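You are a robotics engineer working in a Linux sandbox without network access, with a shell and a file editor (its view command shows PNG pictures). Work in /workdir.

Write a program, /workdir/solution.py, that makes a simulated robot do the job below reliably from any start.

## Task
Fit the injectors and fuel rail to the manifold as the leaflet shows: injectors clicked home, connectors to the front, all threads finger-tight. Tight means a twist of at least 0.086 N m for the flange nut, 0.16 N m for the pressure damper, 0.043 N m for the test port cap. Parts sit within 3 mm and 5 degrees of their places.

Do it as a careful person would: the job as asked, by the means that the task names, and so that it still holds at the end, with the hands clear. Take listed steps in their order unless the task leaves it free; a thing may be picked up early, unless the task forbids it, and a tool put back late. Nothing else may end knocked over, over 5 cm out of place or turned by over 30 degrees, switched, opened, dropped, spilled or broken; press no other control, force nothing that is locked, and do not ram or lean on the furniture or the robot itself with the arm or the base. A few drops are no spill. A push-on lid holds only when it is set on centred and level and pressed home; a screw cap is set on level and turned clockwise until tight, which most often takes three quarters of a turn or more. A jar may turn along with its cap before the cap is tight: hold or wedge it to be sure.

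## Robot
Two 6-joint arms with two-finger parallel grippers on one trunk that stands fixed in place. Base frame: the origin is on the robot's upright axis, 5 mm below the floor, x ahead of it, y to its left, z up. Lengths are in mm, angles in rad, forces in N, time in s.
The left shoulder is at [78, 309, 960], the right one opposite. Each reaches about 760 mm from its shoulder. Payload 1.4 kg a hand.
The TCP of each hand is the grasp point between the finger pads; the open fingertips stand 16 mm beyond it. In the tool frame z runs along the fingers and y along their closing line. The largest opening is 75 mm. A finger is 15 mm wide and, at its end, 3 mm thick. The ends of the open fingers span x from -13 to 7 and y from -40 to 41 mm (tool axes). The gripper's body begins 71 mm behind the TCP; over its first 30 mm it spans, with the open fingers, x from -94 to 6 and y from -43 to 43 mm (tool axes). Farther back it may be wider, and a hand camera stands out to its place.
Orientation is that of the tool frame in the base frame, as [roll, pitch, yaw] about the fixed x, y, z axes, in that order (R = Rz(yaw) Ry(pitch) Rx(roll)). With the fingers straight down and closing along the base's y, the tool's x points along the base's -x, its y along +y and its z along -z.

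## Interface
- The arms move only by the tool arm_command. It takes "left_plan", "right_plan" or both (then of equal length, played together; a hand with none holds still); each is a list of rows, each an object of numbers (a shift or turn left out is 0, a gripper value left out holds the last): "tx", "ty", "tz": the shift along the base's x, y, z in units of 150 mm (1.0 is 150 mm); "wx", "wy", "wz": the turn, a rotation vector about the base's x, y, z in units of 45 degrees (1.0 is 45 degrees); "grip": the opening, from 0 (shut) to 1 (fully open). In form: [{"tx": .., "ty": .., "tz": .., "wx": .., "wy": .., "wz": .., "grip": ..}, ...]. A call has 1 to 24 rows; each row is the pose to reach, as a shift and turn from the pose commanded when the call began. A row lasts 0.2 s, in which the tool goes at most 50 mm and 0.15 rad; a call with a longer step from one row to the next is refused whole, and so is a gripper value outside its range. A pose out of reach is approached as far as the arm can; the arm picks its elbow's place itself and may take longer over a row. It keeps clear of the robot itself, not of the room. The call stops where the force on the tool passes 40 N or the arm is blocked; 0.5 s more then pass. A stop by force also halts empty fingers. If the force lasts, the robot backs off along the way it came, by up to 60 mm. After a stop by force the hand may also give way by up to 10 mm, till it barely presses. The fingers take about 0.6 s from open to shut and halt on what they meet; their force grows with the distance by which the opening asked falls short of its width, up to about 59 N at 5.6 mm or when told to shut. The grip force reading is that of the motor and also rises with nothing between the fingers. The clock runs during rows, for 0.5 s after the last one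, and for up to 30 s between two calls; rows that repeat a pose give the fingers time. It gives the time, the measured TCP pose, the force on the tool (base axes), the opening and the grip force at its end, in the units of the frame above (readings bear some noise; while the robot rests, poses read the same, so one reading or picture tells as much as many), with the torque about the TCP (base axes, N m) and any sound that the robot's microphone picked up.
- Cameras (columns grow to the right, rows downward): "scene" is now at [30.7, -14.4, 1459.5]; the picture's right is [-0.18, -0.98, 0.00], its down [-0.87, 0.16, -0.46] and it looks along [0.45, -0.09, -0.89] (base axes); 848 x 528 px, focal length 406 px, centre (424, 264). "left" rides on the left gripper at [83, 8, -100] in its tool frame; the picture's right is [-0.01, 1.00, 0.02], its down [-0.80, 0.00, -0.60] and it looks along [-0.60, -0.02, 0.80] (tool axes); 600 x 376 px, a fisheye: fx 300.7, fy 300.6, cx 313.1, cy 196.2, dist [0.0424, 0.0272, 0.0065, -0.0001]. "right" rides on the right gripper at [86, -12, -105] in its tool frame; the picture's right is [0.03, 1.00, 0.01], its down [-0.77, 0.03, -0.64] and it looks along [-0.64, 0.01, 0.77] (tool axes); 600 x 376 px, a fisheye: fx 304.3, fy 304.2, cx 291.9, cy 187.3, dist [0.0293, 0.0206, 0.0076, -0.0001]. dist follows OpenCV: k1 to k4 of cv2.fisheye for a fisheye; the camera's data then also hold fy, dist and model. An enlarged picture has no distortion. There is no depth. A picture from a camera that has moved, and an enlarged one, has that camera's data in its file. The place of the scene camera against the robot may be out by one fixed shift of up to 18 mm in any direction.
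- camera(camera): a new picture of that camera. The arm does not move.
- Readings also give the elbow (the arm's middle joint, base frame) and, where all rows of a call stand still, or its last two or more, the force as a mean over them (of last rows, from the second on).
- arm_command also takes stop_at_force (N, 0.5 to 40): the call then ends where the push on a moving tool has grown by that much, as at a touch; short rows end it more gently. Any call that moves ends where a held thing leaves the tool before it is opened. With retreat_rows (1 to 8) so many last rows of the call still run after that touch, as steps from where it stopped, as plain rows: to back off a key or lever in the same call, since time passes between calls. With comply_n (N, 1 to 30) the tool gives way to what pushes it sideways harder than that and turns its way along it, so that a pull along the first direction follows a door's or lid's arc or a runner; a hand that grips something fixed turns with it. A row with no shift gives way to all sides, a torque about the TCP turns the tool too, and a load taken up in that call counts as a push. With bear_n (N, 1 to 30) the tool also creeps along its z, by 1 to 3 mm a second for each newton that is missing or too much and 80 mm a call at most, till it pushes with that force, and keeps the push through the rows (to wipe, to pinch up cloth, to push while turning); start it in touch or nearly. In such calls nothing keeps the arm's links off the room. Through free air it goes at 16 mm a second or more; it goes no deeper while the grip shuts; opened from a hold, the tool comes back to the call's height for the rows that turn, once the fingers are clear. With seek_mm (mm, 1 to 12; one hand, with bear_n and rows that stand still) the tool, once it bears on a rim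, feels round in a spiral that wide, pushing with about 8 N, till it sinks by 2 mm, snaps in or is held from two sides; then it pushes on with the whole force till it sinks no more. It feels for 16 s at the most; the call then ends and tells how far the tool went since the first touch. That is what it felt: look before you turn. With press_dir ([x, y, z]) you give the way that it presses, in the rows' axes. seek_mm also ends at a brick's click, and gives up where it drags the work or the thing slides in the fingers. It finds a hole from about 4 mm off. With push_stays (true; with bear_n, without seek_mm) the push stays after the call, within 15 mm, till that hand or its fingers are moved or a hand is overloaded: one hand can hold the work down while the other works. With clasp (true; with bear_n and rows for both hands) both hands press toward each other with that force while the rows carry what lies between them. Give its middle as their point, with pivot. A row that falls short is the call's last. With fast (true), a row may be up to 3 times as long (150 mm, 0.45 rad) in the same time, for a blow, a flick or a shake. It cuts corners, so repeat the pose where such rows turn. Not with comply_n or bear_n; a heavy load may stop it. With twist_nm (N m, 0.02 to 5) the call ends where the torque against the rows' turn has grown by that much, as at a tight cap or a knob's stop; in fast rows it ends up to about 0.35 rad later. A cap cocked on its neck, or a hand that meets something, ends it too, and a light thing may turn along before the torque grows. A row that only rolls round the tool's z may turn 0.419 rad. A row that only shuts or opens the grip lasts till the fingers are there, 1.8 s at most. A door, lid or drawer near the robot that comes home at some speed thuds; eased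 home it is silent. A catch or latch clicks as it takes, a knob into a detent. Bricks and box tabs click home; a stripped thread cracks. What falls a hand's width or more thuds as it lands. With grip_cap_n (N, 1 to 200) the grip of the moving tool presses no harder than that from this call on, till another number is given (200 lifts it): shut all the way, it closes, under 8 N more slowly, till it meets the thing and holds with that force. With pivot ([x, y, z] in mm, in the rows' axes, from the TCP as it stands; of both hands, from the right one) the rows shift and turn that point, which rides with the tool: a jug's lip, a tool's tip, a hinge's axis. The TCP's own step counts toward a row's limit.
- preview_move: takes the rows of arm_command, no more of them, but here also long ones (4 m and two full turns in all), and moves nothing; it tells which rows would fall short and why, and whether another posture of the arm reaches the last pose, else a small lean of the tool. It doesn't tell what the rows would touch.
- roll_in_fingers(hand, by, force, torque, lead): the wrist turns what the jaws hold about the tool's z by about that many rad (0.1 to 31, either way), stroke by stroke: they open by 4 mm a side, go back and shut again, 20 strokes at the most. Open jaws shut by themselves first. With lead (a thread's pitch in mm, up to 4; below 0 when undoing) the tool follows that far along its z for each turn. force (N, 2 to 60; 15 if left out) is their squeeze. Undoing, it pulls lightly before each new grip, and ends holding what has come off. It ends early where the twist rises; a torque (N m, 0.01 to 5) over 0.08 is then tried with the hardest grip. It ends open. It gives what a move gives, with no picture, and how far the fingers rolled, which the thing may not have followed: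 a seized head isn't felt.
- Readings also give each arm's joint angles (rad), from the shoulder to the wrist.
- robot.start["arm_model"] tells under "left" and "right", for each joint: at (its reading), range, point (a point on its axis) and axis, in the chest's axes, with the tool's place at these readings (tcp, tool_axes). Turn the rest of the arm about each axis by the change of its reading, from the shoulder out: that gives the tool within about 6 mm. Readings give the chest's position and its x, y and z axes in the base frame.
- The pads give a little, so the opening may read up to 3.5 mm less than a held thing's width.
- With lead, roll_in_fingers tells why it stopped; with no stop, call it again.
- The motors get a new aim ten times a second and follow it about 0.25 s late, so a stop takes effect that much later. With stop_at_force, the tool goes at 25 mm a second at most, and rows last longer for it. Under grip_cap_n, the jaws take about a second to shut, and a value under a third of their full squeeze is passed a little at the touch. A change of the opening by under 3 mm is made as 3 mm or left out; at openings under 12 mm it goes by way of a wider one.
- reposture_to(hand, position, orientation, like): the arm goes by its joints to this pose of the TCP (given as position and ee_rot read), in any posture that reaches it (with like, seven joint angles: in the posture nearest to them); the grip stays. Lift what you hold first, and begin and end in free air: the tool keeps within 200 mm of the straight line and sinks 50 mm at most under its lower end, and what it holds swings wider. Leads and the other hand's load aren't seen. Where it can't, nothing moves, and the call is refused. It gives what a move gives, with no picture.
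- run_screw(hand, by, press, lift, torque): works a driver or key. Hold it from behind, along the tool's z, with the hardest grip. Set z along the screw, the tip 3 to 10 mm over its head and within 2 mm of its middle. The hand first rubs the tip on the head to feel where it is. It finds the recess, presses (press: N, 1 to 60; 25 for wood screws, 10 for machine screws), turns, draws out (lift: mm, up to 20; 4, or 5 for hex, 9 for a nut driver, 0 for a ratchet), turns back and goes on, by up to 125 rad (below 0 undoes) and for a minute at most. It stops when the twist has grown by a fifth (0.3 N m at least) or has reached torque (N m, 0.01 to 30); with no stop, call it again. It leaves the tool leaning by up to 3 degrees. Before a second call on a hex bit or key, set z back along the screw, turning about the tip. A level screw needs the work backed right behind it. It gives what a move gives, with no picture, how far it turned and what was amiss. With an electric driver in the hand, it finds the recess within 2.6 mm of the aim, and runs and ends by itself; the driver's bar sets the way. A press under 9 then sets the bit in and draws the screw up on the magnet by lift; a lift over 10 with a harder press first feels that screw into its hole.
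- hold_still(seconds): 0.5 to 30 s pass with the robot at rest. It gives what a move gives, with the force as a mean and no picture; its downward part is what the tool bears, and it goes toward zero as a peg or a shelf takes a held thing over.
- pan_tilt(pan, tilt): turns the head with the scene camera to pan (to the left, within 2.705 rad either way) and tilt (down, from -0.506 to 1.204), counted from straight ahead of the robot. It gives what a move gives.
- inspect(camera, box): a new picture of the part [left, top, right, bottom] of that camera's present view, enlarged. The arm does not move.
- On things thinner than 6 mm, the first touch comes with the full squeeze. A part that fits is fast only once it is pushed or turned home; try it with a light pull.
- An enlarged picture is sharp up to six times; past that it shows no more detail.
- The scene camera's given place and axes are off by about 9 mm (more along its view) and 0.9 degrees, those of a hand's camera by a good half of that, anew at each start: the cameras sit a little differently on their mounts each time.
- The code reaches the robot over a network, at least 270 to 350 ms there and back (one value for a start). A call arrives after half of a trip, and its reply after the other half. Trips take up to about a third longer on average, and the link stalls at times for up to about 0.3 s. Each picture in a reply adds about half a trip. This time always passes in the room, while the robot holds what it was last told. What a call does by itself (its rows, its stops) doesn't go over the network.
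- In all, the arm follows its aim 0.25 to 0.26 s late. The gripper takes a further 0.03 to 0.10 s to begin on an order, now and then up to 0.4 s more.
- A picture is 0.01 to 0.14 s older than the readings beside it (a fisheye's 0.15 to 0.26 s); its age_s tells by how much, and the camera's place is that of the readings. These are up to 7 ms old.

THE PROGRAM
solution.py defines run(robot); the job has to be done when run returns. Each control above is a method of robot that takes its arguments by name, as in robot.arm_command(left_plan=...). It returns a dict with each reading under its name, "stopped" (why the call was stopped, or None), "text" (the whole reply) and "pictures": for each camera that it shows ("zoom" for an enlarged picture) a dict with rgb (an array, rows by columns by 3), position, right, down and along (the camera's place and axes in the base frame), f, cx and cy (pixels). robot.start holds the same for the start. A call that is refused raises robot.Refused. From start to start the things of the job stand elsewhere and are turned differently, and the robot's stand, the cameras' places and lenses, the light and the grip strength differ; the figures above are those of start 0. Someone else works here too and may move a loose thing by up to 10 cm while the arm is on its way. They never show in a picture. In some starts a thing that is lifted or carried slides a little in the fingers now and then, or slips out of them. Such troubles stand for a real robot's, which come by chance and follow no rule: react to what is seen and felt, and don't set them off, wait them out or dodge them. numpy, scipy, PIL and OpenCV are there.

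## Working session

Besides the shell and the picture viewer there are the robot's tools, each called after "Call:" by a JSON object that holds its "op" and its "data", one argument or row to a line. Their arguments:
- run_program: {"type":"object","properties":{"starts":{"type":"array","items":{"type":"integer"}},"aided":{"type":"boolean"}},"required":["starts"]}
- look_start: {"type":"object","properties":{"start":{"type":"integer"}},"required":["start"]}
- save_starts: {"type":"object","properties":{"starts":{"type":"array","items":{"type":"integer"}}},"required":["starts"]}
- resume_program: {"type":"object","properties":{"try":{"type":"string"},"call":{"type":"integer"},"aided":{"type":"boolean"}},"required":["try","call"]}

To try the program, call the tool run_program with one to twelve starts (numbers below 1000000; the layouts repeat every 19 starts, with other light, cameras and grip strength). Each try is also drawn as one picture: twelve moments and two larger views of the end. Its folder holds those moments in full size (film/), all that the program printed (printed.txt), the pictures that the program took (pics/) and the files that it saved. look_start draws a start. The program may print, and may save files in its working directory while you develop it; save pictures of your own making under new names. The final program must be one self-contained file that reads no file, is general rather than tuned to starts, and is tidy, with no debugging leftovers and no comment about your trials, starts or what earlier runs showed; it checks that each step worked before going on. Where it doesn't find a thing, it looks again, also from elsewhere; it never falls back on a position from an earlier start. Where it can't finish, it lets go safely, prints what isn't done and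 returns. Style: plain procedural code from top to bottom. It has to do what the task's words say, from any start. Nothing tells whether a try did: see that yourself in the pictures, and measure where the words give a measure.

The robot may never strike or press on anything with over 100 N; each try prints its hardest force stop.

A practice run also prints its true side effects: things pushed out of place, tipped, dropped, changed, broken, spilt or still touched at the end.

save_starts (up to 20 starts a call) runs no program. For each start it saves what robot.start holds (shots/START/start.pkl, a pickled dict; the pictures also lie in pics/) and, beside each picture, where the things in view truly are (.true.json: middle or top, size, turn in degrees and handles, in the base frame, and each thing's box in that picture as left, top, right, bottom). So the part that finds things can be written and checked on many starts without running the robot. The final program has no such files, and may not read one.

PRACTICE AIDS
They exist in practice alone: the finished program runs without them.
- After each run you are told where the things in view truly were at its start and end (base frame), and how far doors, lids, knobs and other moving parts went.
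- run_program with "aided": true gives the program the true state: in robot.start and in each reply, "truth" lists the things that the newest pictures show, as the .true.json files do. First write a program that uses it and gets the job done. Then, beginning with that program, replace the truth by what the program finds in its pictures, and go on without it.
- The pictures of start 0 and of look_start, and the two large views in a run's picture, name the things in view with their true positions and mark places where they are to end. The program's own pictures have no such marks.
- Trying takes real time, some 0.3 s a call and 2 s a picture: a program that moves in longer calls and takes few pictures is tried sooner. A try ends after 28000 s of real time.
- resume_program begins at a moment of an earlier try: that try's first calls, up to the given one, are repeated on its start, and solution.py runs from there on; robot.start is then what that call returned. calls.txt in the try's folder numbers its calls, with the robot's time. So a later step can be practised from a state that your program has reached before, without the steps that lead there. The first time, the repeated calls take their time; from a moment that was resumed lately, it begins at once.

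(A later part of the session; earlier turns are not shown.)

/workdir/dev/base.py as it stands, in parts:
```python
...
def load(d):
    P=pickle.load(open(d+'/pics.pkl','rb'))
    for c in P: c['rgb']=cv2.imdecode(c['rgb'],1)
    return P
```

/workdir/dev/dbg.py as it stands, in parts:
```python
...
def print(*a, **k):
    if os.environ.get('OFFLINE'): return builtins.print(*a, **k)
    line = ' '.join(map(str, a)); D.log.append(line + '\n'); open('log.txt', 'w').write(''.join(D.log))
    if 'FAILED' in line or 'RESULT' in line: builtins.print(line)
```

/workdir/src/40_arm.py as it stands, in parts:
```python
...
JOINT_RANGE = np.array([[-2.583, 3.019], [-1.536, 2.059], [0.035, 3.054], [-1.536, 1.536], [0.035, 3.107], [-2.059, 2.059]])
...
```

```bash
cd /workdir && sed -n '/^10\(4[5-9]\|5[0-6]\) /p' runs/074_start278/calls.txt | cut -c1-200; ls runs/074_start278 | head -40; cat src/50_move.py
```

```text
1045 1889.4 s arm_command
1046 1890.6 s arm_command
1047 1891.9 s arm_command
1048 1893.0 s arm_command
1049 1894.0 s arm_command
1050 1895.1 s arm_command
1051 1901.1 s arm_command
1052 1902.2 s arm_command
1053 1903.4 s arm_command
1054 1904.5 s arm_command
1055 1904.8 s inspect
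1056 1907.7 s arm_command
calls.txt
ck_00.pkl
ck_01.pkl
ck_02.pkl
ck_03.pkl
ck_04.pkl
ck_05.pkl
ck_06.pkl
ck_07.pkl
ck_08.pkl
ck_09.pkl
ck_10.pkl
ck_11.pkl
ck_12.pkl
ck_13.pkl
ck_14.pkl
ck_end.pkl
film
film.png
log.txt
o001_identify_cap.jpg
o002_identify_nut.jpg
o003_identify_spacer.jpg
o004_identify_spacer.jpg
o005_identify_seal.jpg
o006_identify_nut.jpg
o007_identify_seal.jpg
o008_identify_nut.jpg
o009_identify_nut.jpg
o010_identify_nut.jpg
o011_identify_seal.jpg
o012_identify_seal.jpg
o013_identify_nut.jpg
o014_identify_nut.jpg
o015_identify_nut.jpg
o016_identify_nut.jpg
o017_identify_cap.jpg
o018_identify_nut.jpg
o019_identify_damper.jpg
o020_locate_seal.jpg
# ---------------------------------------------------------------- room to move

# Upright prisms with round corners: middle x and y, half lengths of the inner rectangle, radius of the corners, top.
FIXED = np.array([(39, 0, 70, 195, 0, 8), (20, 0, 26, 160, 12, 19), (97.1, 0, 5.1, 161, 0, 70), (97.1, 0, 3, 159, 0, 72.8)]
                 + [(18.7, 245, 90, 18.3, 0, 23.5), (18.7, 245, 105, 8, 0, 5), (-106, -10, 20, 83, 0, 5)] + [(-106, y, 19, 7, 0, 40) for y in (-71, 51)]
                 + [(x, y, 0, 0, 6.5, z + 6) for x, y, z in BOLTS]
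                 + [row for y in BOSSES for row in [(0, y, 0, 0, 15, BOSS_TOP), (68, y, 24, 0, 18, 67), (45, y, 0, 0, 18, 55)]]
                 + [row for x, y in STUDS for row in [(x, y, 0, 0, 10.5, POST_TOP), (x, y, 0, 0, 4, STUD_TOP)]])
# Upright posts that cover a part: a point of the part, a radius, and how far the top is over that point.
POSTS = {kind: [(0, 0, height / 2, radius, height / 2)] for kind, (radius, height) in SIZES.items()}
POSTS['injector'] = [(0, 0, 8, 8, 5), (0, 0, 26, 10.6, 10.6), (0, 0, 42, 10.6, 10.6), (0, 0, 56, 7, 7), (0, 0, 66, 7, 7), (18, 0, 45, 9, 8)]
POSTS['rail'] = ([(0, y, 24.5, 12, 10) for y in range(-150, 151, 12)] + [(x, y, 31, 13, 3) for x in (22, 38) for y in (-88, 88)]
                 + [(0, -136, 40, 7, 6.5), (0, 130, 40, 4, 6), (0, 168, 24.5, 8, 8), (0, 182, 24.5, 7, 5)])


def obstacles(without=(), also=()):
    rows = []
    for part in W.parts + list(also):
        if part.T is not None and not any(part is other for other in without):
            for *point, radius, over in POSTS[part.kind]:
                x, y, z = apply(part.T, point)
                if part.T[2, 2] < 0.9 and part.kind != 'injector':
                    radius, over = np.hypot(radius, over), radius
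                rows.append((x, y, 0, 0, radius, z + over))
    return np.r_[FIXED, np.reshape(rows, (-1, 6))]


def hand_points(width):
    """Points on a hand, in the tool's frame, each with the room that it is to be given."""
    points = []
    for z in [16, 12, 8, 3, -3, -10, -18, -26, -34, -42, -50, -58, -66]:
        back, outer = np.interp(z, [-50, -42, -30, -12, 16], [-93, -65, -46, -30, -5]), np.interp(z, [-55, -12, 16], [24, 6.6, 2])
        for x in np.linspace(back, 7, 3 + int((16 - z) / 9)):
            points += [(x, s * (width / 2 + y), z, max(0, 5 - z) / 15) for s in (-1, 1) for y in (0, outer)]
    points += [(x, y, -73, 6) for x in np.linspace(-92, 4, 8) for y in np.linspace(-1, 1, 7) * max(41, width / 2 + 22)]
    points += [(x, y, -88, 8) for x in (-90, -44, 2) for y in (-39, 0, 39)] + [(-86, 0, -104, 22)]
    points += [(-44, 0, z, 34) for z in range(-105, -190, -20)]
    points += [(x, 0, -122, 11) for x in range(-10, 75, 12)] + [(84, y, -122, 19) for y in (-11, 11)]
    return np.array(points)


# Balls that cover the motors at the wrist, in the frame of the link that bears them.
WRIST = np.array([(x, y, z, 25) for x in (-78, -52) for y in (-14, 14) for z in (-14, 14)]
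                 + [(x, y, z, 27) for x in (-14, 14) for y in (-22, 22) for z in (-90, -58, -20)], float)


def wrist_frame(hand, T):
    """The frame of the wrist's link for each of the tool's frames T."""
    middle = apply(T, (-44, 0, -166.7))
    swing = heading((middle - apply(inv(bench()), shoulder(hand))).T).T
    return frame(middle, rz(swing) @ ry(np.arctan2(np.cos(swing) * T[..., 0, 2] + np.sin(swing) * T[..., 1, 2], T[..., 2, 2])))


def clearance(points, T, things):
    """How much more room than they need the points have, up to 20 mm, when carried by each of the frames T."""
    P = apply(T, points[:, :3]).astype(np.float32)
    x, y, z = np.moveaxis(apply(bench().astype(np.float32), P), -1, 0).reshape(3, -1)
    trunk = np.maximum(np.hypot(np.maximum(0, x - 150), np.maximum(0, abs(y) - 410)) - 34, z - 905)
    x, y, z = np.moveaxis(apply(inv(W.leaflet).astype(np.float32), P), -1, 0).reshape(3, -1)
    leaflet = np.maximum(np.maximum(0.5 * z - 0.87 * x, z - 262), abs(y) - 210) - 5
    x, y, z = np.moveaxis(P, -1, 0).reshape(3, -1)
    room = np.minimum(z, np.minimum(trunk, leaflet))
    reach = np.resize(points[:, 3].astype(np.float32) + 20, len(x))
    for mx, my, hx, hy, radius, top in things if len(x) else []:
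        if abs(np.clip(mx, x.min(), x.max()) - mx) < hx + radius + 60 and abs(np.clip(my, y.min(), y.max()) - my) < hy + radius + 60:
            i = np.flatnonzero((abs(x - np.float32(mx)) - reach < hx + radius) & (abs(y - np.float32(my)) - reach < hy + radius))
            dx, dy, above = abs(x[i] - mx) - hx, abs(y[i] - my) - hy, z[i] - top
            aside = np.where((dx > 0) & (dy > 0), np.hypot(dx, dy), np.maximum(dx, dy)) - radius
            room[i] = np.minimum(room[i], np.where((aside > 0) & (above > 0), np.hypot(aside, above), np.maximum(aside, above)))
    return np.minimum((room.reshape(P.shape[:-1]) - points[:, 3]).min(-1), 20)


def room_for(hand, points, T, things):
    return np.minimum(clearance(points, T, things), clearance(WRIST, wrist_frame(hand, T), things))


def strain(hand, T):
    """How awkward each of the poses T is for an arm: 0 is easy, infinite is out of reach."""
    q = rough_joints(hand, T)
    spare = np.minimum(q - JOINT_RANGE[:, 0], JOINT_RANGE[:, 1] - q) - [0.1, 0.1, 0.45, 0.06, 0.3, 0.06]
    cost = (np.maximum(0, 1 - spare / 0.4) ** 2).sum(-1) + 0.3 * (q[..., 4] - np.pi / 2) ** 2
    return np.where(np.all(spare > 0, axis=-1), cost, np.inf)


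# ---------------------------------------------------------------- moving

DOWN = np.diag([-1.0, 1, -1])
PAD = np.array([2.5, 0, 12])  # the point between the fingertips that a part is held at
LIFTS = np.r_[-120:-10:20, -8, 0, 8, 20:110:20, 130:290:30]


def row(step, width=None):
    values = dict(zip(['tx', 'ty', 'tz', 'wx', 'wy', 'wz'], map(float, np.r_[step[:3] / 150, step[3:] / (np.pi / 4)])))
    return values if width is None else {**values, 'grip': float(np.clip(width / 75, 0, 1))}


def fell_short():
    return 'out of reach' in W.reading['text']


def follow(hand, path, aim=None, **options):
    """Takes a hand through a list of joint readings, from where it is or from the aim that it has. Tells whether nothing stopped it."""
    poses = [read_pose(hand) if aim is None else forward(hand, aim)[0]] + [forward(hand, q)[0] for q in path]
    for k in range(0, len(path), 24):
        rows = [row(gap(poses[k], T)) for T in poses[k + 1:k + 25]]
        if command('arm_command', **{hand + '_plan': rows}, **options)['stopped']:
            return False
        if fell_short():
            break
    return True


def glide(hand, T, within=2.0):
    """Takes a hand straight to T, and goes after what it falls short by. Tells whether it got there."""
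    most = max(norm(push(hand)) + 8, 16)
    for attempt in range(4):
        q, short = joints_for(hand, T), gap(tool(hand), T)
        if attempt and max(norm(short[:3]), 100 * norm(short[3:]) - 1) < within + 0.15 * attempt:
            break
        swing = q[0] - W.slack[hand] - joints(hand)[0]
        q[0] += np.sign(swing) * PLAY if abs(swing) > PLAY / 3 else -W.slack[hand]
        step = gap(read_pose(hand), forward(hand, q)[0])
        rows = int(np.clip(np.ceil(max(norm(step[:3]) / 15, norm(step[3:]) / 0.12)), 1, 24))
        stopped = command('arm_command', **{hand + '_plan': [row(step * k / rows) for k in range(1, rows + 1)]})['stopped']
        DEBUG('glide', hand, T)
        if stopped or norm(push(hand)) > most:
            return False
    return norm(gap(tool(hand), T)[:3]) < within + 3


def carried_points(hand, width):
    points, part = hand_points(width), W.held[hand]
    if part:
        corners = apply(part.in_hand, SHAPES[part.kind]['edges'][::9, 0])
        posts = np.array(POSTS[part.kind])
        points = np.r_[points, np.c_[corners, np.zeros(len(corners))], np.c_[apply(part.in_hand, posts[:, :3]), posts[:, 3:].min(1)]]
    return points


def rows_apart(A, B):
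    """How many rows it takes from each of the frames A to those in B."""
    turn = np.arccos(np.clip(((A * B)[:, :3, :3].sum((1, 2)) - 1) / 2, -1, 1))
    return np.maximum(norm((A - B)[:, :3, 3], axis=1) / 42, turn / 0.135) + 1e-6


def ways_between(hand, q0, q1, slant):
    """Joint readings that swing a tool round its shoulder from q0 to q1, by stage and by how much it is lifted, with a slant outward."""
    share = (1 - np.cos(np.linspace(0, np.pi, 8 + int(14 * norm((q1 - q0) * (2, 2, 1, 1, 1, 1)))))) / 2
    T = forward(hand, q0 + share[:, None] * (q1 - q0))[0]
    x, y, z = (T[[0, -1], :3, 3] - shoulder(hand)).T
    out, swing, up = (a + share[:, None] * (b - a) for a, b in (np.hypot(x, y), np.arctan2(y, x), z))
    outward = rz(swing)[..., 0]
    T[:, :3, 3] = shoulder(hand) + out * outward[:, 0] + up * UP
    low, high = np.min([q0, q1, JOINT_RANGE[:, 0] + 0.1], axis=0), np.max([q0, q1, JOINT_RANGE[:, 1] - 0.1], axis=0)
    return np.clip(inverse(hand, frame(LIFTS[:, None] * (UP + slant * outward)) @ T[:, None], min(0.65, q0[2], q1[2])), low, high)


def route(hand, q1, slant):
    """Joint readings, a row apart, that take a hand to q1 if there is a way: slowly near things, and low with a part in it."""
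    q0, points, things, carrying = joints(hand), carried_points(hand, opening(hand)), obstacles(), W.held[hand] is not None
    Q = ways_between(hand, q0, q1, slant)
    a, b = KDTree(np.indices(Q.shape[:2]).reshape(2, -1).T).query_pairs(1.5, output_type='ndarray').T
    Q = Q.reshape(-1, 6)
    first, last = ends = list(LIFTS).index(0) + np.array([0, len(Q) - len(LIFTS)])
    Q[ends] = q0, q1
    T = tool_at(hand, Q, W.x)
    room = room_for(hand, points, T, things)
    cost = 1 + ((20 - room) / 4) ** 2 + 100 * np.maximum(0, -room) + carrying * np.maximum(0, T[:, 2, 3]) / 15
    graph = csr_matrix((rows_apart(T[a], T[b]) * (cost[a] + cost[b]), (a, b)), shape=(len(Q), len(Q)))
    for _ in range(30):
        before, path = dijkstra(graph, False, first, True)[1], [last]
        while path[0] != first:
            path.insert(0, before[path[0]])
        q = np.concatenate([np.linspace(Q[i], Q[j], 4, endpoint=False) for i, j in zip(path, path[1:])] + [[q1]])
        poses = tool_at(hand, q, W.x)
        spare = room_for(hand, points, poses, things)
        needed = np.minimum(5, np.min(room[ends] - 1.5 + norm(poses[:, None, :3, 3] - T[ends, :3, 3], axis=2) / 20, axis=1))
        if np.all(spare >= needed):
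            rows = np.r_[0, np.cumsum(rows_apart(poses[:-1], poses[1:]) / np.clip(spare[1:] / 18, 0.35, 0.6 if carrying else 1))]
            return list(zip(*[np.interp(np.linspace(0, rows[-1], int(rows[-1]) + 2)[1:], rows, joint) for joint in q.T]))
        for k in np.unique(np.flatnonzero(spare < needed) // 4):
            graph[min(path[k:k + 2]), max(path[k:k + 2])] += 1e4
    return []


def swing_to(hand, q, width=None):
    if width is not None and opening(hand) > width + 3:
        set_jaws(hand, width)
    for _ in range(3):
        path = route(hand, q, 0) or route(hand, q, 0.8) or route(hand, q, -0.8)
        if not path:
            raise Trouble('no free way for the arm')
        if not follow(hand, path):
            raise Trouble('the arm was stopped on its way')
        if not fell_short():
            break
    if width is not None and abs(opening(hand) - width) > 2:
        set_jaws(hand, width)


def park(hand):
    """Folds an arm away, out to its side."""
    q = inverse(hand, frame((130, 550 * SIDE[hand], 1030), rz(1.3 * SIDE[hand]) @ DOWN))
    if norm(joints(hand) - q) > 0.1:
        swing_to(hand, q)


def travel(hand, goal, width=None):
    """Takes a hand to the frame or joint readings goal, with the other arm out of the way."""
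    park('left' if hand == 'right' else 'right')
    swing_to(hand, goal if goal.ndim == 1 else joints_for(hand, goal), width)


def set_jaws(hand, width, force=200):
    return command('arm_command', **{hand + '_plan': [row(np.zeros(6), width)]}, grip_cap_n=force)
```

```bash
cd /workdir && cat dev/dbg.py | head -80; cat dev/dbg_run.py
```

```text
# ---------------------------------------------------------------- development only
import pickle, time, os
np.set_printoptions(precision=2, suppress=True, linewidth=200)
D = SimpleNamespace(seen={}, n=0, calls=0, pics=[], t0=time.time())
VERBOSE, DEADLINE = False, 2700
def deg(x): return np.r_[x[:3], np.degrees(x[3:])]
def overlay(name, pic, shape, solids=()):
    im = np.ascontiguousarray(np.clip(pic['rgb'][:, :, ::-1] * 1.4, 0, 255).astype(np.uint8))
    P = outline(shape, pic, solids, 5)[0]
    if len(P):
        for u, v in project(pic, P): im[int(round(v)), int(round(u))] = (0, 255, 0)
    D.n += 1
    cv2.imwrite(f'o{D.n:03d}_{name}.jpg', im, [cv2.IMWRITE_JPEG_QUALITY, 92])
def truth_of(part, T=None):
    """nearest true thing of that kind, in my bench frame corrected by the true one"""
    if getattr(D, 'M', None) is None: return ''
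    T = part.T if T is None else T
    ts = [(apply(inv(D.M), t['centre']), t) for t in getattr(D, 'truth', []) if KINDS.get(t['name']) == part.kind]
    if not ts: return ''
    p, t = min(ts, key=lambda e: norm(e[0] - middle_of(part, T)))
    return f"TRUE {p[:2]} foot {t['foot_top_z'][0] - D.M[2, 3]:.0f} yaw {wrap(t['yaw'] - heading(D.M[:3, 0]) / DEG, 360):.0f}"
def DEBUG(what, fit, *a):
    if what == 'learn':
        if norm(fit.x) > 4.5 or not a[1] or VERBOSE: print(f'  [{D.calls}] learn q={fit.quality:.2f} n={fit.count} |x|={norm(fit.x):.1f}', deg(untwist(fit.T, a[0])), 'sd', np.sqrt(np.diag(fit.spread))[:3], '' if a[1] else 'REJECTED')
    elif what == 'locate':
        overlay('locate_' + a[0].kind, a[1], moved(SHAPES[a[0].kind], fit.T))
        print(f'  [{D.calls}] locate {a[0].kind} o{D.n} q={fit.quality:.2f} n={fit.count}', deg(gap(a[0].T, fit.T)), fit.T[:3, 3])
        if a[0].kind == 'rail':
            h = min(SIDE, key=lambda h: norm(eye(h)[:3, 3] - a[1]['T'][:3, 3]))
            f = refine(FITTINGS, fit.T, [a[1]], loose(0.5, 0.2), middle_of(a[0]), blockers(h, a[0]) + MANIFOLD['solids']); say(f'FITTINGS {f.quality:.2f} {f.count} whole {fit.quality:.2f}', fit.T[:3, 3])
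    elif what == 'held':
        hand = [h for h in SIDE if W.held[h] is a[0]][0]
        overlay('held_' + a[0].kind, a[1], moved(a[2], fit.T))
        print(f'  [{D.calls}] held {a[0].kind} o{D.n} q={a[3][0].quality:.2f}/{a[3][1].quality:.2f} n={fit.count}', deg(gap(a[0].in_hand, inv(tool(hand)) @ fit.T)), 'w', opening(hand), 'SLID' if fit is a[3][1] else '')
    elif what == 'identify':
        if fit.score > 0.3:
            if not os.environ.get('OFFLINE'): overlay('identify_' + fit.kind, a[0], moved(SHAPES[fit.kind], fit.T))
            print(f'  [{D.calls}] identify {fit.kind} o{D.n} score={fit.score:.2f} q={fit.quality:.2f} share={fit.share:.2f}', fit.T[:3, 3], 'axis', fit.T[:3, 2])
    elif what == 'glide':
        if norm(push(fit)) > 10: say('  glide force', push(fit), 'short', deg(gap(tool(fit), a[0])), 'q', joints(fit))
    elif what == 'feel': say('FEEL', round(a[0], 2), 'dF', round(a[1], 1), 'at', tool(fit)[:2, 3])
    elif what == 'tell': tell(fit, a[0])
    elif what == 'hover': say('hover err', deg(fit))
    elif what == 'check': say('CHECK', fit.kind, fit.T[:3, 3], 'tilt', np.degrees(fit.T[:2, 2]), 'yaw', round(np.degrees(heading(fit.T[:3, 0])), 1), truth_of(fit))
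    elif what == 'carry':
        T0, T1 = fit.part.T @ fit.grip, fit.place @ fit.grip
        say('PLAN', fit.part.kind, fit.part.T[:3, 3], '->', fit.place[:3, 3], fit.hand, f'cost {fit.cost:.2f} width {fit.width} tilts {180 - lean_of(T0):.0f} {180 - lean_of(T1):.0f} az {heading(T0[:3, 1]) / DEG - 90:.0f} {heading(T1[:3, 1]) / DEG - 90:.0f}', 'NUDGE' if fit.nudged else 'final' if fit.final else 'SHIFT' if fit.pinch else 'RELAY', 'real', round(time.time() - D.t0))
    elif what == 'trouble':
        import traceback; say('TROUBLE', fit, [f'{f.name}:{f.lineno}' for f in traceback.extract_tb(fit.__traceback__)][1:]); D.troubles.append(f'{D.calls}: {fit}')
D.troubles = []
def say(*a): print(f'[{D.calls}]', *a)
class Counting:
    def __init__(self, robot): self.robot, self.start, self.Refused = robot, robot.start, getattr(robot, 'Refused', KeyError)
    def __getattr__(self, name):
        def call(**k):
            D.calls += 1
            if time.time() - D.t0 > DEADLINE and name == 'arm_command': raise TimeoutError()
            r = getattr(self.robot, name)(**k)
            if 'truth' in r:
                D.truth = r['truth']
                for t in D.truth: D.seen[t['name'], tuple(np.round(t['centre']))] = t
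            if r.get('stopped'): say('stopped:', r['stopped'])
            extra = [l for l in r['text'].split('\n') if 'out of reach' in l or not l.startswith(('time', 'left', 'right', 'chest', 'head', 'truth', 'pictures', 'stopped', 'stops so far'))]
            extra = [l for l in extra if l.strip()]
            if extra and name not in ('camera', 'inspect'): say('  text:', ' | '.join(extra)[:400])
            return r
        return call
def checkpoint(name):
    state = {k: v for k, v in vars(W).items() if k != 'robot'}
    state['true_M'] = getattr(D, 'M', None); state['lenses'] = {c: {k: v for k, v in p.items() if isinstance(k, str) and k != 'tones'} for c, p in W.lenses.items()}
    pickle.dump((state, D.calls, D.n), open(f'ck_{name}.pkl', 'wb')); say('CHECKPOINT', name, 'real', round(time.time() - D.t0))
def restore(robot, path):
    state, D.calls, D.n = pickle.load(open(path, 'rb'))
    W.slack = {'left': 0, 'right': 0}; W.leeway = dict.fromkeys(SHAPES, 1); W.leaflet = frame((300, 0, 0)); W.before = W.after = None; vars(W).update(state); [vars(p).update({'shunned': [], 'lost_at': None, 'fallen': False, 'fast': False, **vars(p)}) for p in getattr(W, 'parts', [])]; W.robot = Counting(robot); D.M = state.get('true_M')
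    if len(W.x) == 82:
        keep = np.r_[0:46, 48:84]; x, P = np.zeros(86), np.diag(STATE_SPREAD ** 2); x[keep] = W.x; P[np.ix_(keep, keep)] = W.P; W.x, W.P = x, P
def tell(hand, label=''):
    r = W.reading; T = tool(hand)
    say(label, 'pad', apply(T, PAD), 'F', bench()[:3, :3].T @ r[hand + '_ft_force'], 'tq', np.array(r[hand + '_ft_torque']), 'w', opening(hand), 'g', r[hand + '_grip_force'],
        *(['part', (T @ W.held[hand].in_hand)[:3, 3], 'axis', np.degrees((T @ W.held[hand].in_hand)[:2, 2])] if W.held[hand] else []))


real_run, real_ready = run, get_ready
def get_ready(robot):
    if RESUME:
        restore(robot, RESUME); return
    D.M = true_bench(robot.start['truth']) if 'truth' in robot.start else None
    real_ready(Counting(robot)); show_state(D.M)
    say('HANDS', W.hands)
    for part in W.parts: say(part.kind, *([part.T[:3, 3], round(lean_of(part.T)), 'yaw', round(heading(part.T[:3, 0]) / DEG), truth_of(part)] if part.T is not None else ['MISSING']))
    checkpoint('00')
class Enough(Exception): pass
real_DEBUG = DEBUG
def DEBUG(what, *a):
    if what != 'done': return real_DEBUG(what, *a)
    checkpoint(f'{a[0]:02d}')
    if a[0] >= LAST: raise Enough()
real_insist = insist
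def insist(step, *a):
    if step in (park, overview): return real_insist(step, *a)
    if len(D.troubles) > MOST_TROUBLES: raise Trouble('too many troubles for a test')
    return real_insist(step, *a)
def run(robot):
    import traceback
    try: real_run(robot)
    except Enough: pass
    except Exception as e: say('FAILED', repr(e), [f'{f.name}:{f.lineno}' for f in traceback.extract_tb(e.__traceback__)][1:])
    try:
        pic = snap('scene', np.array([0, 0, 90.]), 280); cv2.imwrite('s_end.jpg', np.clip(pic['rgb'][:, :, ::-1] * 1.4, 0, 255).astype(np.uint8))
        for part in W.parts:
            if part.home: say('END', part.kind, part.T[:3, 3], truth_of(part))
    except Exception as e: say('no end picture', repr(e))
    checkpoint('end'); say('RESULT home', sum(p.home for p in W.parts), 'real', round(time.time() - D.t0), 'cpu', round(time.process_time()), 'robot', W.reading['time'], 'troubles', len(D.troubles))
RESUME, FIRST, LAST, MOST_TROUBLES = None, 0, 99, 12
```

```bash
cd /workdir && cat src/40_arm.py; cat dev/lib.py | head -40; cat > /tmp/a.py <<'E'
exec(open('/workdir/dev/lib.py').read())
for n in ('13','14','end'):
    st,c,_=pickle.load(open(f'/workdir/runs/074_start278/ck_{n}.pkl','rb'))
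    r=st['reading']; print(n,c,{k:r[k] for k in r if k.startswith('right') })
print(JOINT_RANGE)
E
python /tmp/a.py
```

```text
# ---------------------------------------------------------------- the arms and their calibration

JOINT_RANGE = np.array([[-2.583, 3.019], [-1.536, 2.059], [0.035, 3.054], [-1.536, 1.536], [0.035, 3.107], [-2.059, 2.059]])
MID_JOINTS = np.array([0, 0.7, 1.2, 1.2, 1.57, 0])
FOREARM, CRANK = np.hypot(60, 245), np.arctan2(60, 245)
STIFFNESS = np.array([150e3, 350e3, 250e3, 15e3, 13e3, 10e3])  # N mm to the radian
PLAY = 0.14 * DEG  # how far the arm trails the motor of its first joint, either way

# The state that the pictures teach: the bench's pose in the base frame, the scene camera's mount, and for each arm its joints'
# offsets, slopes and sag, a drift of the tool that is forgotten as the arm moves on, its camera's and its own mount, and how far
# it overreaches when it is stretched out.
BLOCK = {'left': slice(10, 48), 'right': slice(48, 86)}
DRIFT = np.r_[0.6, 0.6, 0.6, 0.13 * DEG, 0.13 * DEG, 0.13 * DEG]
ARM_MEAN = np.r_[np.zeros(12), np.array([0, 0.2, 1.5, 3, 3, 2]) * DEG / 1000, np.zeros(20)]
ARM_SPREAD = np.r_[np.array([0.6, 0.7, 0.7, 2.5, 2, 2]) * DEG, np.ones(6) * 0.2 * DEG, np.array([0, 0.7, 1, 2, 2, 2]) * DEG / 1000,
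                   DRIFT, 5, 5, 9, np.ones(3) * 0.4 * DEG, 9, 4, 4, np.ones(3) * 0.35 * DEG, 4, 6]
STATE_SPREAD = np.r_[40, 40, 25, 5 * DEG, 7, 7, 12, np.ones(3) * 0.7 * DEG, ARM_SPREAD, ARM_SPREAD]


def shoulder(hand):
    return np.array([60, 300 * SIDE[hand], 960.0])


def forward(hand, q):
    """The tool's frame in the base frame, and the lever of the hand's weight about each joint."""
    s, q = SIDE[hand], np.transpose(q)
    links = [(rz(-s * q[0]), (0, 0, -s), (20, 0, 0)), (ry(q[1]), (0, 1, 0), (0, 0, 264)), (ry(q[2]), (0, 1, 0), (-60, 0, 245)),
             (ry(q[3]), (0, 1, 0), (0, 0, 73.6)), (rx(s * (np.pi / 2 - q[4])), (-s, 0, 0), (0, 0, 0)), (rz(-s * q[5]), (0, 0, -s), (44, 0, 166.7))]
    p, R, points, axes = shoulder(hand), np.eye(3), [], []
    for turn, axis, link in links:
        points.append(p)
        axes.append(R @ axis)
        R = R @ turn
        p = p + R @ link
    weight = p + R @ [-30, 0, -80]
    return frame(p, R), np.stack([-np.cross(axis, weight - point)[..., 2] for axis, point in zip(axes, points)], -1)


def inverse(hand, T, straightest=0.38):
    """The joint angles for tool frames in the base frame; toward those that are too far off, the arm is stretched out."""
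    s = SIDE[hand]
    x, y, z = np.moveaxis(apply(T, (-44, 0, -166.7)) - shoulder(hand), -1, 0)
    swing = np.arctan2(y, x)
    ahead, left = (np.cos(a)[..., None] * T[..., 0, :3] + np.sin(a)[..., None] * T[..., 1, :3] for a in (swing, swing + np.pi / 2))
    pitch = np.arctan2(ahead[..., 2], T[..., 2, 2]) % (2 * np.pi)
    out, up = np.hypot(x, y) - 20 - 73.6 * np.sin(pitch), z - 73.6 * np.cos(pitch)
    bend = np.clip((out ** 2 + up ** 2 - 264 ** 2 - FOREARM ** 2) / (2 * 264 * FOREARM), -1, np.cos(straightest - CRANK))
    lift = np.arctan2(out, up) - np.arctan2(FOREARM * np.sqrt(1 - bend ** 2), 264 + FOREARM * bend)
    elbow = np.arccos(bend) + CRANK
    return np.stack([-s * swing, lift, elbow, pitch - lift - elbow, np.pi / 2 + s * np.arcsin(np.clip(left[..., 2], -1, 1)),
                     -s * np.arctan2(left[..., 0], left[..., 1])], -1)


def joints(hand):
    """The joint readings, the first of them as finely as the pose tells it."""
    q = np.delete(np.array(W.reading[hand + '_joint angles'], float), 2)
    wrist = apply(read_pose(hand), (-44, 0, -166.7)) - shoulder(hand)
    return np.r_[q[0] + wrap(-SIDE[hand] * heading(wrist) - q[0], np.pi), q[1:]]


def read_pose(hand):
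    return frame(W.reading[hand + '_position'], Rotation.from_euler('xyz', W.reading[hand + '_ee_rot']).as_matrix())


def opening(hand):
    return W.reading[hand + '_gripper_width']


def push(hand):
    return np.array(W.reading[hand + '_ft_force'])


def drift_of(hand):
    return np.arange(len(W.x))[BLOCK[hand]][18:24]


def bench(x=None):
    x = W.x if x is None else x
    return frame(x[:3], rz(x[3]))


def footing(hand, x):
    """The base frame as an arm has it, in the bench frame."""
    return inv(bench(x)) @ twist(x[BLOCK[hand]][30:36], shoulder(hand))


def joint_errors(hand, q, x):
    offset, slope, sag = x[BLOCK[hand]][:18].reshape(3, 6)
    return offset + slope * (q - MID_JOINTS) + sag * forward(hand, q)[1]


def stretched(q):
    return np.clip((0.85 - q[..., 2]) / 0.35, 0, 1.1)


def overreach(hand, swing, x):
    """How much farther than it should an arm reaches with its elbow straight, and which way."""
    return x[BLOCK[hand]][36] + x[BLOCK[hand]][37] * (swing - 0.5), rz(-SIDE[hand] * swing) @ [1, 0, 0.15]


def tool_at(hand, q, x):
    """Where the tool truly is at the joint readings q, under the state x."""
    amount, way = overreach(hand, q[..., 0], x)
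    return footing(hand, x) @ frame((stretched(q) * amount)[..., None] * way) @ forward(hand, q + joint_errors(hand, q, x))[0] @ twist(x[BLOCK[hand]][18:24])


def tool(hand, x=None):
    """Where the tool truly is now; the pose reads finer than the joints do."""
    q = joints(hand)
    return tool_at(hand, q + np.eye(6)[0] * W.slack[hand], W.x if x is None else x) @ inv(forward(hand, q)[0]) @ read_pose(hand)


def rough_joints(hand, T):
    """About the joint readings for each of the poses T."""
    T = inv(footing(hand, W.x)) @ T
    amount, way = overreach(hand, inverse(hand, T)[..., 0], W.x)
    return inverse(hand, frame(np.maximum(0, -amount)[..., None] * way) @ T) - joint_errors(hand, MID_JOINTS, W.x)


def joints_for(hand, T):
    """The joint readings at which the tool is truly at T."""
    q = rough_joints(hand, T)
    for _ in range(3):
        here, *near = tool_at(hand, q + 1e-5 * np.eye(7, 6, -1), W.x)
        step = np.linalg.solve(np.array([gap(here, pose) for pose in near]).T / 1e-5, gap(here, T))
        q = q + step / max(1, 10 * abs(step).max(), -step[2] / max(q[2] - 0.35, 1e-6))
    return q


def mount(hand, x=None):
    return W.mounts[hand] @ twist((W.x if x is None else x)[BLOCK[hand]][24:30])


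def eye(camera, x=None):
    x = W.x if x is None else x
    return inv(bench(x)) @ W.head @ twist(x[4:10]) if camera == 'scene' else tool(camera, x) @ mount(camera, x)


def stated_pose(pic):
    return frame(pic['position'], Rotation.from_matrix(np.c_[pic['right'], pic['down'], pic['along']]).as_matrix())


def heed_sounds(hand):
    """A snap tells that the held injector is home; a pop, that the fitted one next to the hand has been pulled out."""
    held, fitted = W.held[hand], [part for part in W.parts if part.kind == 'injector' and part.home]
    if held and held.kind == 'injector':
        held.fast |= 'snap' in W.reading['text']
    elif fitted and 'pop' in W.reading['text']:
        part = min(fitted, key=lambda part: norm(part.T[:3, 3] - tool(hand)[:3, 3]))
        part.home, part.T, part.lost_at, part.fallen = False, None, part.T[:3, 3], True


def command(name, **arguments):
    """Calls the robot, keeps its readings and forgets as much of each tool's drift as its move calls for."""
    before = {hand: joints(hand) for hand in SIDE}
    pushed = {hand: push(hand) for hand in SIDE}
    try:
        W.reading = {**W.reading, **getattr(W.robot, name)(**arguments)}
    except W.robot.Refused as refusal:
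        raise Trouble(f'the robot refused a call: {refusal}')
    for hand in SIDE:
        W.slack[hand] = np.clip(W.slack[hand] - joints(hand)[0] + before[hand][0], -PLAY, PLAY)
        if hand + '_plan' in arguments:
            heed_sounds(hand)
            far = np.exp(-norm(joints(hand) - before[hand]) / 0.8)
            load = norm(push(hand) - pushed[hand])
            kept = 0.75 * far
            drift = drift_of(hand)
            W.x[drift] *= far
            W.P[drift] *= kept
            W.P[:, drift] *= kept
            W.P[drift, drift] += ((1 - kept ** 2) * (1 + 3 * stretched(joints(hand))) + (load / 6) ** 2) * DRIFT ** 2
    return W.reading


def snap(camera, point=None, span=0):
    """A picture, enlarged to span mm around point if one is given."""
    if point is None:
        pic = command('camera', camera=camera)['pictures'][camera]
    else:
        lens, T = W.lenses[camera], eye(camera)
        size = np.array(lens['rgb'].shape[1::-1])
        half = np.clip(lens['f'] * span / norm(point - T[:3, 3]), 60, size[1]) / 2 * np.array([size[0] / size[1] if camera == 'scene' else 1, 1])
        middle = np.clip(project({**lens, 'T': T}, point)[0], half, size - half)
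        pic = command('inspect', camera=camera, box=[int(v) for v in np.r_[middle - half, middle + half]])['pictures']['zoom']
    if camera in SIDE:  # a joint may have crept since the last move
        T = stated_pose(pic) @ inv(W.mounts[camera])
        W.reading[camera + '_position'], W.reading[camera + '_ee_rot'] = T[:3, 3], Rotation.from_matrix(T[:3, :3]).as_euler('xyz')
    return {**pic, 'T': eye(camera)}


def learn(where, shape, pic, pivot, blockers, least=0.3):
    """Updates the state from a picture of a shape; where(x) is the camera's pose in the shape's frame under the state x."""
    seen_from = where(W.x)
    steps = np.diag(STATE_SPREAD * 1e-4 + 1e-12)
    J = np.array([untwist(seen_from @ inv(where(W.x + step)), pivot) / step.sum() for step in steps]).T
    S = J @ W.P @ J.T + loose(0.1, 0.02) ** 2
    fit = search(shape, np.eye(4), [{**pic, 'T': seen_from}], np.linalg.cholesky(S), pivot, blockers)
    good = fit.quality > least and fit.count > 60 and norm(fit.x) < 7
    DEBUG('learn', fit, pivot, good)
    if good:
        gain = W.P @ J.T @ inv(S)
        for _ in range(3):
            W.x = W.x + gain @ untwist(fit.T @ where(W.x) @ inv(seen_from), pivot)
        W.P = W.P - gain @ (S - fit.spread) @ gain.T
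    return good


def own_hand(hand):
    """The solids of a hand, which hide things from its camera."""
    solids = finger_shape(opening(hand) - 1)['solids'] + finger_shape(opening(hand) + 2)['solids'] + [PALM]
    return moved({'edges': np.zeros((0, 4, 3)), 'solids': solids}, tool(hand))['solids']


import os; os.environ["OFFLINE"]="1"
import glob,json
for f in sorted(glob.glob('/workdir/src/[1-8]*.py'))+['/workdir/dev/dbg.py']: exec(compile(open(f).read(),f,'exec'))
import sys; sys.path.insert(0,'/workdir/dev')
from mont import mont
def loadpic(path):
    c=json.load(open(path[:-4]+'.json')); c['rgb']=cv2.imread(path)[:,:,::-1].copy(); c['T']=stated_pose(c); return c
def drawn(pic,shape,solids=(),gain=1.4,spacing=5,im=None,col=(0,255,0)):
    if im is None: im=np.ascontiguousarray(np.clip(pic['rgb'][:,:,::-1]*float(gain),0,255).astype(np.uint8))
    P=outline(shape,pic,solids,spacing)[0]
    if len(P):
        for u,v in project(pic,P): im[int(round(v)),int(round(u))]=col
    return im
def survey_data(n):
    restore(SimpleNamespace(start=None),f'/workdir/data/cal{n}.pkl')
    d=pickle.load(open(f'/workdir/data/survey{n}.pkl','rb'))
    for p in d['pics']: p['rgb']=cv2.imdecode(p.pop('jpg'),1)
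    return d
def pics_of(run):
    """call number -> picture path"""
    fs=sorted([f for f in glob.glob(f'/workdir/runs/{run}/pics/*.png') if not os.path.basename(f).startswith('000_')],key=lambda f:int(os.path.basename(f).split('_')[0]))
    cs=[int(l.split()[0]) for l in open(f'/workdir/runs/{run}/calls.txt') if l.split()[3] in ('camera','inspect','pan_tilt')]
    return dict(zip(cs,fs))
def fat(p): p=dict(p); p['rgb']=cv2.imdecode(p.pop('jpg'),1); return p
def drop_data(run,n):
    restore(SimpleNamespace(start=None),f'/workdir/runs/{run}/ck_d{n:02d}.pkl')
    d=pickle.load(open(f'/workdir/runs/{run}/drop{n:02d}.pkl','rb'))
    d['before'],d['after']=fat(d['before']),fat(d['after']); d['pics']=[(fat(p),own) for p,own in d['pics']]
    d['true']=[(apply(inv(D.M),t['centre']),t) for t in d['new'] if KINDS.get(t['name'])==d['kind']]
    return d
def drop_full(run,n):
    d=drop_data(run,n); ps=pics_of(run); ks=[k for k in sorted(ps) if k<=D.calls and ps[k].endswith('scene.png')]
    a,b=loadpic(ps[ks[-2]]),loadpic(ps[ks[-1]]); a['T']=b['T']=eye('scene'); W.before=a; d['full']=b
    return d
ALLDROPS=[(os.path.basename(os.path.dirname(f)),int(f[-6:-4])) for f in sorted(glob.glob('/workdir/runs/050_*/drop*.pkl'))]
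def hand_pic(path,pivot=None,width=75):
    hand='left' if 'left' in os.path.basename(path) else 'right'
    pic=loadpic(path); T=stated_pose(pic)@inv(W.mounts[hand])
    W.reading[hand+'_position'],W.reading[hand+'_ee_rot']=T[:3,3],Rotation.from_matrix(T[:3,:3]).as_euler('xyz')
    W.reading[hand+'_joint angles']=np.insert(inverse(hand,T),2,0); W.reading[hand+'_gripper_width']=width
13 1050 {'right_position': [561.5, -30.2, 914.5], 'right_ee_rot': [3.019, 0.796, -1.803], 'right_ft_force': [7.4, 1.9, 1.0], 'right_ft_torque': [-0.03, -0.02, -0.02], 'right_gripper_width': 27.3, 'right_grip_force': 0.1, 'right_joint angles': [0.346, 1.337, 0.0, 0.028, 1.388, 0.85, -0.895], 'right_elbow': [320.0, -205.8, 1021.0], "right joints allow a turn about the tool's z of": [2.967, -1.222], 'right_mean force': [7.55, 1.0, 3.25]}
14 1161 {'right_position': [213.2, -793.5, 1017.2], 'right_ee_rot': [-2.965, 0.475, 1.986], 'right_ft_force': [-0.8, 2.0, -1.8], 'right_ft_torque': [0.02, 0.01, -0.04], 'right_gripper_width': 27.3, 'right_grip_force': 0.0, 'right_joint angles': [-1.218, 1.082, 0.0, 0.019, 1.559, 1.717, -0.056], 'right_elbow': [147.0, -537.1, 1084.0], "right joints allow a turn about the tool's z of": [0.0, 0.0], 'right_mean force': [-0.8, 1.52, -1.27], 'right hand out of reach, approached as far as the arm can': 'row 1 (row 1: joint 3, 4 at its end (1 is at the shoulder); short by 34.0 mm and 0.07 rad)'}
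end 1239 {'right_position': [213.2, -793.5, 1017.1], 'right_ee_rot': [-2.965, 0.475, 1.986], 'right_ft_force': [-1.3, 1.0, -0.9], 'right_ft_torque': [0.01, 0.03, -0.01], 'right_gripper_width': 51.1, 'right_grip_force': 0.0, 'right_joint angles': [-1.218, 1.082, 0.0, 0.019, 1.559, 1.717, -0.056], 'right_elbow': [147.0, -537.1, 1084.0], "right joints allow a turn about the tool's z of": [0.0, 0.0], 'right_mean force': [-0.66, 1.5, -1.1], 'right hand out of reach, approached as far as the arm can': 'row 1 (row 1: joint 3, 4 at its end (1 is at the shoulder); short by 35.0 mm and 0.07 rad)'}
[[-2.58  3.02]
 [-1.54  2.06]
 [ 0.04  3.05]
 [-1.54  1.54]
 [ 0.04  3.11]
 [-2.06  2.06]]
```

```bash
cd /workdir && ./lg.sh 074_start278 950 1050 | cut -c1-170 | head -70; cat src/85_fit.py
```

```text
 [953] locate nut o148 q=0.4 n=407 [-0.1 -0. -0.0 -0.0 -0. 0.3] [37.8 -88. 139.8]
[953] CHECK nut [37.8 -88. 139.8] tilt [-0. 0.0] yaw -29.8 TRUE [38.2 -88.2] foot 141 yaw 120
[959] stroke 3 from -0 turned 120 pad [37.1 -86.8 147.5] F [-4.2 -4.6 -0.6] w 12.1 g 33.0
[964] stroke 4 from -1 turned 121 pad [38.3 -88.3 147.4] F [-6.7 -4.4 0.4] w 12.1 g 30.8
[969] stroke 5 from 0 turned 119 pad [37.8 -87.5 147.1] F [-3.8 -3.8 -1.8] w 12.1 g 30.2
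 [973] locate nut o149 q=0.4 n=406 [-0.2 0.0 -0.0 -0.0 -0.0 -0.1] [37.7 -87.9 138.5]
[973] CHECK nut [37.7 -87.9 138.5] tilt [-0.0 0.0] yaw -29.5 TRUE [38.2 -88.2] foot 139 yaw 121
[976] stroke 6 from -1 turned 120 pad [37.3 -86.1 145.7] F [-1.3 -2.0 -2.8] w 12.1 g 30.5
[981] stroke 7 from -0 turned 120 pad [37.8 -87.8 146.8] F [-0.4 -0.6 -1.2] w 12.1 g 31.5
[986] stroke 8 from -1 turned 121 pad [37.0 -87.0 144.9] F [-2.5 -4.9 -1.9] w 12.1 g 32.4
 [990] locate nut o150 q=0.4 n=406 [-0.1 0.0 0.0 0. -0.0 0.6] [37.8 -87.9 137.3]
[990] CHECK nut [37.8 -87.9 137.3] tilt [-0.0 -0.] yaw -29.0 TRUE [38.2 -88.2] foot 138 yaw 121
[993] stroke 9 from -1 turned 120 pad [37.3 -85.8 144.5] F [-3.8 -5.4 -1.5] w 12.1 g 31.8
[999] stroke 10 from -1 turned 120 pad [38.4 -88.4 146.7] F [-1.2 -0.3 -0.5] w 12.1 g 30.6
[1004] stroke 11 from -0 turned 120 pad [37.7 -87.7 144.3] F [-3.1 -3.7 -0.9] w 12.1 g 33.0
 [1008] locate nut o151 q=0.4 n=404 [-0.1 0.0 -0.0 -0.1 -0.0 0.1] [37.8 -87.9 136.0]
[1008] CHECK nut [37.8 -87.9 136.0] tilt [-0.0 0.1] yaw -29.3 TRUE [38.2 -88.2] foot 137 yaw 121
[1011] stroke 12 from -1 turned 120 pad [38.4 -87.9 144.7] F [-4.6 -4.9 -1.8] w 12.1 g 33.1
[1017] stroke 13 from -1 turned 120 pad [37.5 -87.5 143.0] F [-5.8 -4.4 -1.5] w 12.1 g 30.8
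[1022] stroke 14 from -1 turned 120 pad [38.1 -88.3 143.6] F [-5.1 -1.2 1.6] w 12.1 g 30.5
 [1026] locate nut o152 q=0.4 n=403 [-0.0 0.0 0.0 -0.1 0. 0.0] [37.9 -87.9 134.9]
[1026] CHECK nut [37.9 -87.9 134.9] tilt [0. 0.1] yaw -29.5 TRUE [38.2 -88.2] foot 136 yaw 121
[1029] stroke 15 from -1 turned 120 pad [37.3 -86.9 142.1] F [-4.5 -5.5 -1.] w 12.1 g 30.4
[1034] stopped: stopped in row 17 (right hand): the torque grew by the amount asked
[1034] stroke 16 from -0 turned 107 pad [37.8 -88.3 144.7] F [3.1 4.5 1.9] w 12.1 g 33.6
 [1037] learn q=0.3 n=385 |x|=0.6 [-0.1 0.1 -0.2 0.0 -0.1 -0.0] sd [0.2 0.5 0.3] REJECTED
 [1037] learn q=0.3 n=390 |x|=0.4 [-0.2 0.2 -0.2 0.1 -0.2 -0.0] sd [0.3 0.7 0.3] REJECTED
 [1038] locate nut o153 q=0.5 n=407 [0.0 0.0 -0.2 -0.0 -0.0 -5.2] [38.0 -87.9 133.9]
[1038] CHECK nut [38.0 -87.9 133.9] tilt [-0.0 0.0] yaw 97.5 TRUE [38.2 -88.2] foot 135 yaw -108
[1044] stopped: stopped in row 3 (right hand): the torque grew by the amount asked
[1044] stroke 17 from -8 turned 3 pad [36.7 -89.8 142.6] F [-2.6 0.0 -0.1] w 12.4 g 31.0
[1045] finish pad [38.2 -89.2 142.9] F [5.6 -0.7 4.8] w 14.3 g 34.9
[1050] CHECKPOINT 13 real 2092
# ---------------------------------------------------------------- the steps of the job

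def bring(parts, goal, straight=True):
    """Takes the handiest of some parts to a goal, or only out into the open, and gives the carry that did it."""
    for _ in range(8):
        carry = plan_next(parts, goal, straight)
        parts = [carry.nudged or carry.part]
        carry.part.shunned.append(carry.part.T @ carry.grip)
        if not look_again(carry):
            carry.part.shunned.pop()
            continue
        take_hold(carry)
        if carry.nudged:
            nudge(carry)
            continue
        set_down(carry.hand, carry.place, carry.final and carry.part.kind in THREADS)
        carry.part.shunned = []
        if not carry.final:
            let_go(carry.hand, carry.place)
        if carry.final or not straight:
            return carry
    raise Trouble(f'the {parts[0].kind} did not get to its place')


def click_home(hand):
    press(hand, 32)
    if not W.held[hand].fast:
        raise Trouble('the injector did not click')


def look_for(part, goal):
    """Looks for a missing part: at its goal if it got lost near it, where the bench has changed, then all about."""
    if part.fallen and part.lost_at is not None:
        hand = norm(part.lost_at[:2] - goal[:2, 3]) < 60 and face(body_points(part.kind, goal))
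        for height in np.arange(0, HOVER[part.kind] - 4, 4) if hand else []:
            part.T = raised(goal, height)
            if locate(hand, part, (1, 1, 2), 4, least=0.42) and part.T[2, 3] > goal[2, 3] - 3:
                return
        part.T = None
        search_changes(part)
        if part.T is None and part.kind == 'rail':
            search_far(part)
    if part.T is None:
        survey(MIDDLE if part.lost_at is None else part.lost_at, part.fallen)
        part.fallen = True


def fit_part(kind, goal):
    """Fits a part of a kind, and gives it."""
    for part in missing(kind):
        if part.T is None:
            look_for(part, goal)
    parts = [part for part in W.parts if part.kind == kind and part.T is not None and not part.home]
    if not parts:
        raise Trouble(f'no {kind} is to be found')
    for part in parts:
        if kind in THREADS and part.fast and sits_at(kind, part.T, goal, 2, 6, HOVER[kind] - 6):  # it stayed on its thread as the fingers slid off
            return part
    carry = bring(parts, goal)
    part = carry.part
    if kind == 'injector':
        click_home(carry.hand)
    let_go(carry.hand, goal)
    if kind not in THREADS and not sits_at(kind, part.T, goal, 3, 5 if kind == 'seal' else 3.5):
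        raise Trouble(f'the {kind} does not sit right')
    return part


def fetch_early(part, goal):
    """Brings a part out into the open if it would be hard to take once the assembly has grown."""
    if part.T is None:
        look_for(part, goal)
    if part.T is not None:
        assembly = [SimpleNamespace(kind=kind, T=T) for kind, T in JOB[:[kind for kind, _ in JOB].index(part.kind)]]
        alone, now, later = (grip_costs(part.kind, part.T, things).min() for things in (None, obstacles([part]), obstacles([part], assembly)))
        if later >= min(now, alone + 2) + 0.8:
            bring([part], goal, False)


def tighten(part, seat):
    """Runs a started part down its thread, stroke by stroke, till it no longer follows the fingers."""
    kind, (pitch, limit) = part.kind, THREADS[part.kind]
    costs = stroke_costs(kind, seat, obstacles([part]))
    long, side, hold, tilt, azimuth = np.unravel_index(costs.argmin(), costs.shape)
    hand, grip, width, span = list(SIDE)[side], grips(kind)[hold, tilt, azimuth], HOLDS[kind][hold][2], (120 + 60 * long) * DEG

    def pose(angle):
        return frame((*seat[:2, 3], max(seat[2, 3], part.T[2, 3])), rz(-angle)) @ grip

    def reached():
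        return span / 2 - wrap(heading(tool(hand)[:3, 1]) - heading(pose(span / 2)[:3, 1]))

    travel(hand, raised(pose(0), 20), width)
    stops = 0
    for count in range(40):
        if count % 3 == 0 or stops:
            take_bearings(hand, seat[:3, 3])
            part.T = frame((*seat[:2, 3], part.T[2, 3]), rz(heading(part.T[:3, 0])))
            if not (locate(hand, part, (0.15, 0.15, 2), 0.2) or locate(hand, part, (1.5, 1.5, 1), 1.5)):
                raise Trouble(f'the {kind} is not to be seen on its thread')
            DEBUG('check', part)
        begin = wrap(AZIMUTHS[azimuth] - heading(part.T[:3, 0]) - 22 * DEG, 60 * DEG) + 22 * DEG if kind == 'nut' else 0
        glide(hand, pose(begin), 1.2)
        set_jaws(hand, 0, FORCES[kind])
        if opening(hand) < GRIPPED[kind][0]:
            raise Trouble(f'the fingers missed the {kind}')
        begin = reached()
        stopped = not stroke(hand, pose(begin), seat, begin - span, (begin - span) * pitch / (2 * np.pi), twist_nm=limit)
        turned = reached() - begin
        DEBUG('tell', hand, f'stroke {count} from {begin / DEG:.0f} turned {turned / DEG:.0f}')
        part.T = twist(np.r_[0, 0, -turned * pitch / (2 * np.pi), 0, 0, -turned], seat[:3, 3]) @ part.T
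        if stopped and part.T[2, 3] > seat[2, 3] + 2:
            stopped, limit = False, 1.15 * limit
        stops = (stops + 1 if turned < 35 * DEG else 1) if stopped else 0
        if stops >= 2:  # the wrist eases back after a stop on twist, so the last turn is made without one
            stroke(hand, tool(hand), seat, -25 * DEG, step=0.07)
            DEBUG('tell', hand, 'finish')
        set_jaws(hand, width)
        if stops >= 2:
            glide(hand, raised(tool(hand), 25), 5)
            return
        stroke(hand, pose(reached()), seat, reached())
    raise Trouble(f'the {kind} does not get tight')


def free_hands():
    """After a trouble, puts down what the hands hold."""
    for hand in SIDE:
        for _ in range(3):
            try:
                if W.held[hand]:
                    check_grip(hand)
                    put_aside(hand)
            except Trouble as trouble:
                print('Trouble:', trouble)
                DEBUG('trouble', trouble)
        if W.held[hand]:
            lay_down(hand)
        if W.reading[hand + '_grip_force'] > 3:
            set_jaws(hand, opening(hand) + 10)


def insist(step, *arguments):
    """Does a step, anew after each trouble."""
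    for _ in range(8):
        try:
            free_hands()
            return step(*arguments)
        except Trouble as trouble:
            print('Trouble:', trouble)
            DEBUG('trouble', trouble)
    raise Trouble('a step went wrong too often')


def get_ready(robot):
    """Finds the bench, learns the arms' errors and looks for the parts."""
    W.robot, W.reading, W.lenses = robot, robot.start, dict(robot.start['pictures'])
    W.head = stated_pose(W.lenses['scene'])
    W.mounts = {hand: inv(read_pose(hand)) @ stated_pose(W.lenses[hand]) for hand in SIDE}
    W.x, W.P = np.r_[450, 0, 743, np.zeros(7), ARM_MEAN, ARM_MEAN], np.diag(STATE_SPREAD ** 2)
    W.parts = [SimpleNamespace(kind=kind, T=None, lost_at=None, fallen=False, home=False, fast=False, shunned=[]) for kind, _ in JOB]
    W.held, W.slack, W.leeway = dict.fromkeys(SIDE), dict.fromkeys(SIDE, 0), dict.fromkeys(SHAPES, 1)
    W.leaflet, W.before, W.after, W.random = frame((240, 0, 0)), None, None, np.random.default_rng(0)
    for hand in SIDE:
        park(hand)
    find_manifold()
    W.leaflet = find_leaflet({**W.lenses['scene'], 'T': eye('scene')})
    W.hands = [hand for hand in SIDE if calibrate(hand)]
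    if not W.hands:
        raise Trouble('neither hand gets a view of the manifold')
    survey(MIDDLE)
```

```bash
cd /workdir && grep -l "joint 3, 4 at its end" runs/*/log.txt | head -20; echo; grep -h -o "joint [0-9, ]* at its end" runs/0[5-7]*/log.txt | sort | uniq -c; grep -n "stopped:" runs/074_start284/log.txt | grep -v "torque grew" | cut -c1-220
```

```text
runs/074_start278/log.txt

     63 joint 3, 4 at its end
     24 joint 4 at its end
      1 joint 6 at its end
138:[264] stopped: stopped in row 5 (right hand): the force on the tool passed its limit at 63 N (the readings are from after the stop); the commanded pose is now the measured one
388:[806] stopped: stopped in row 23 (left hand): the held thing left the tool; the commanded pose is now the measured one
```

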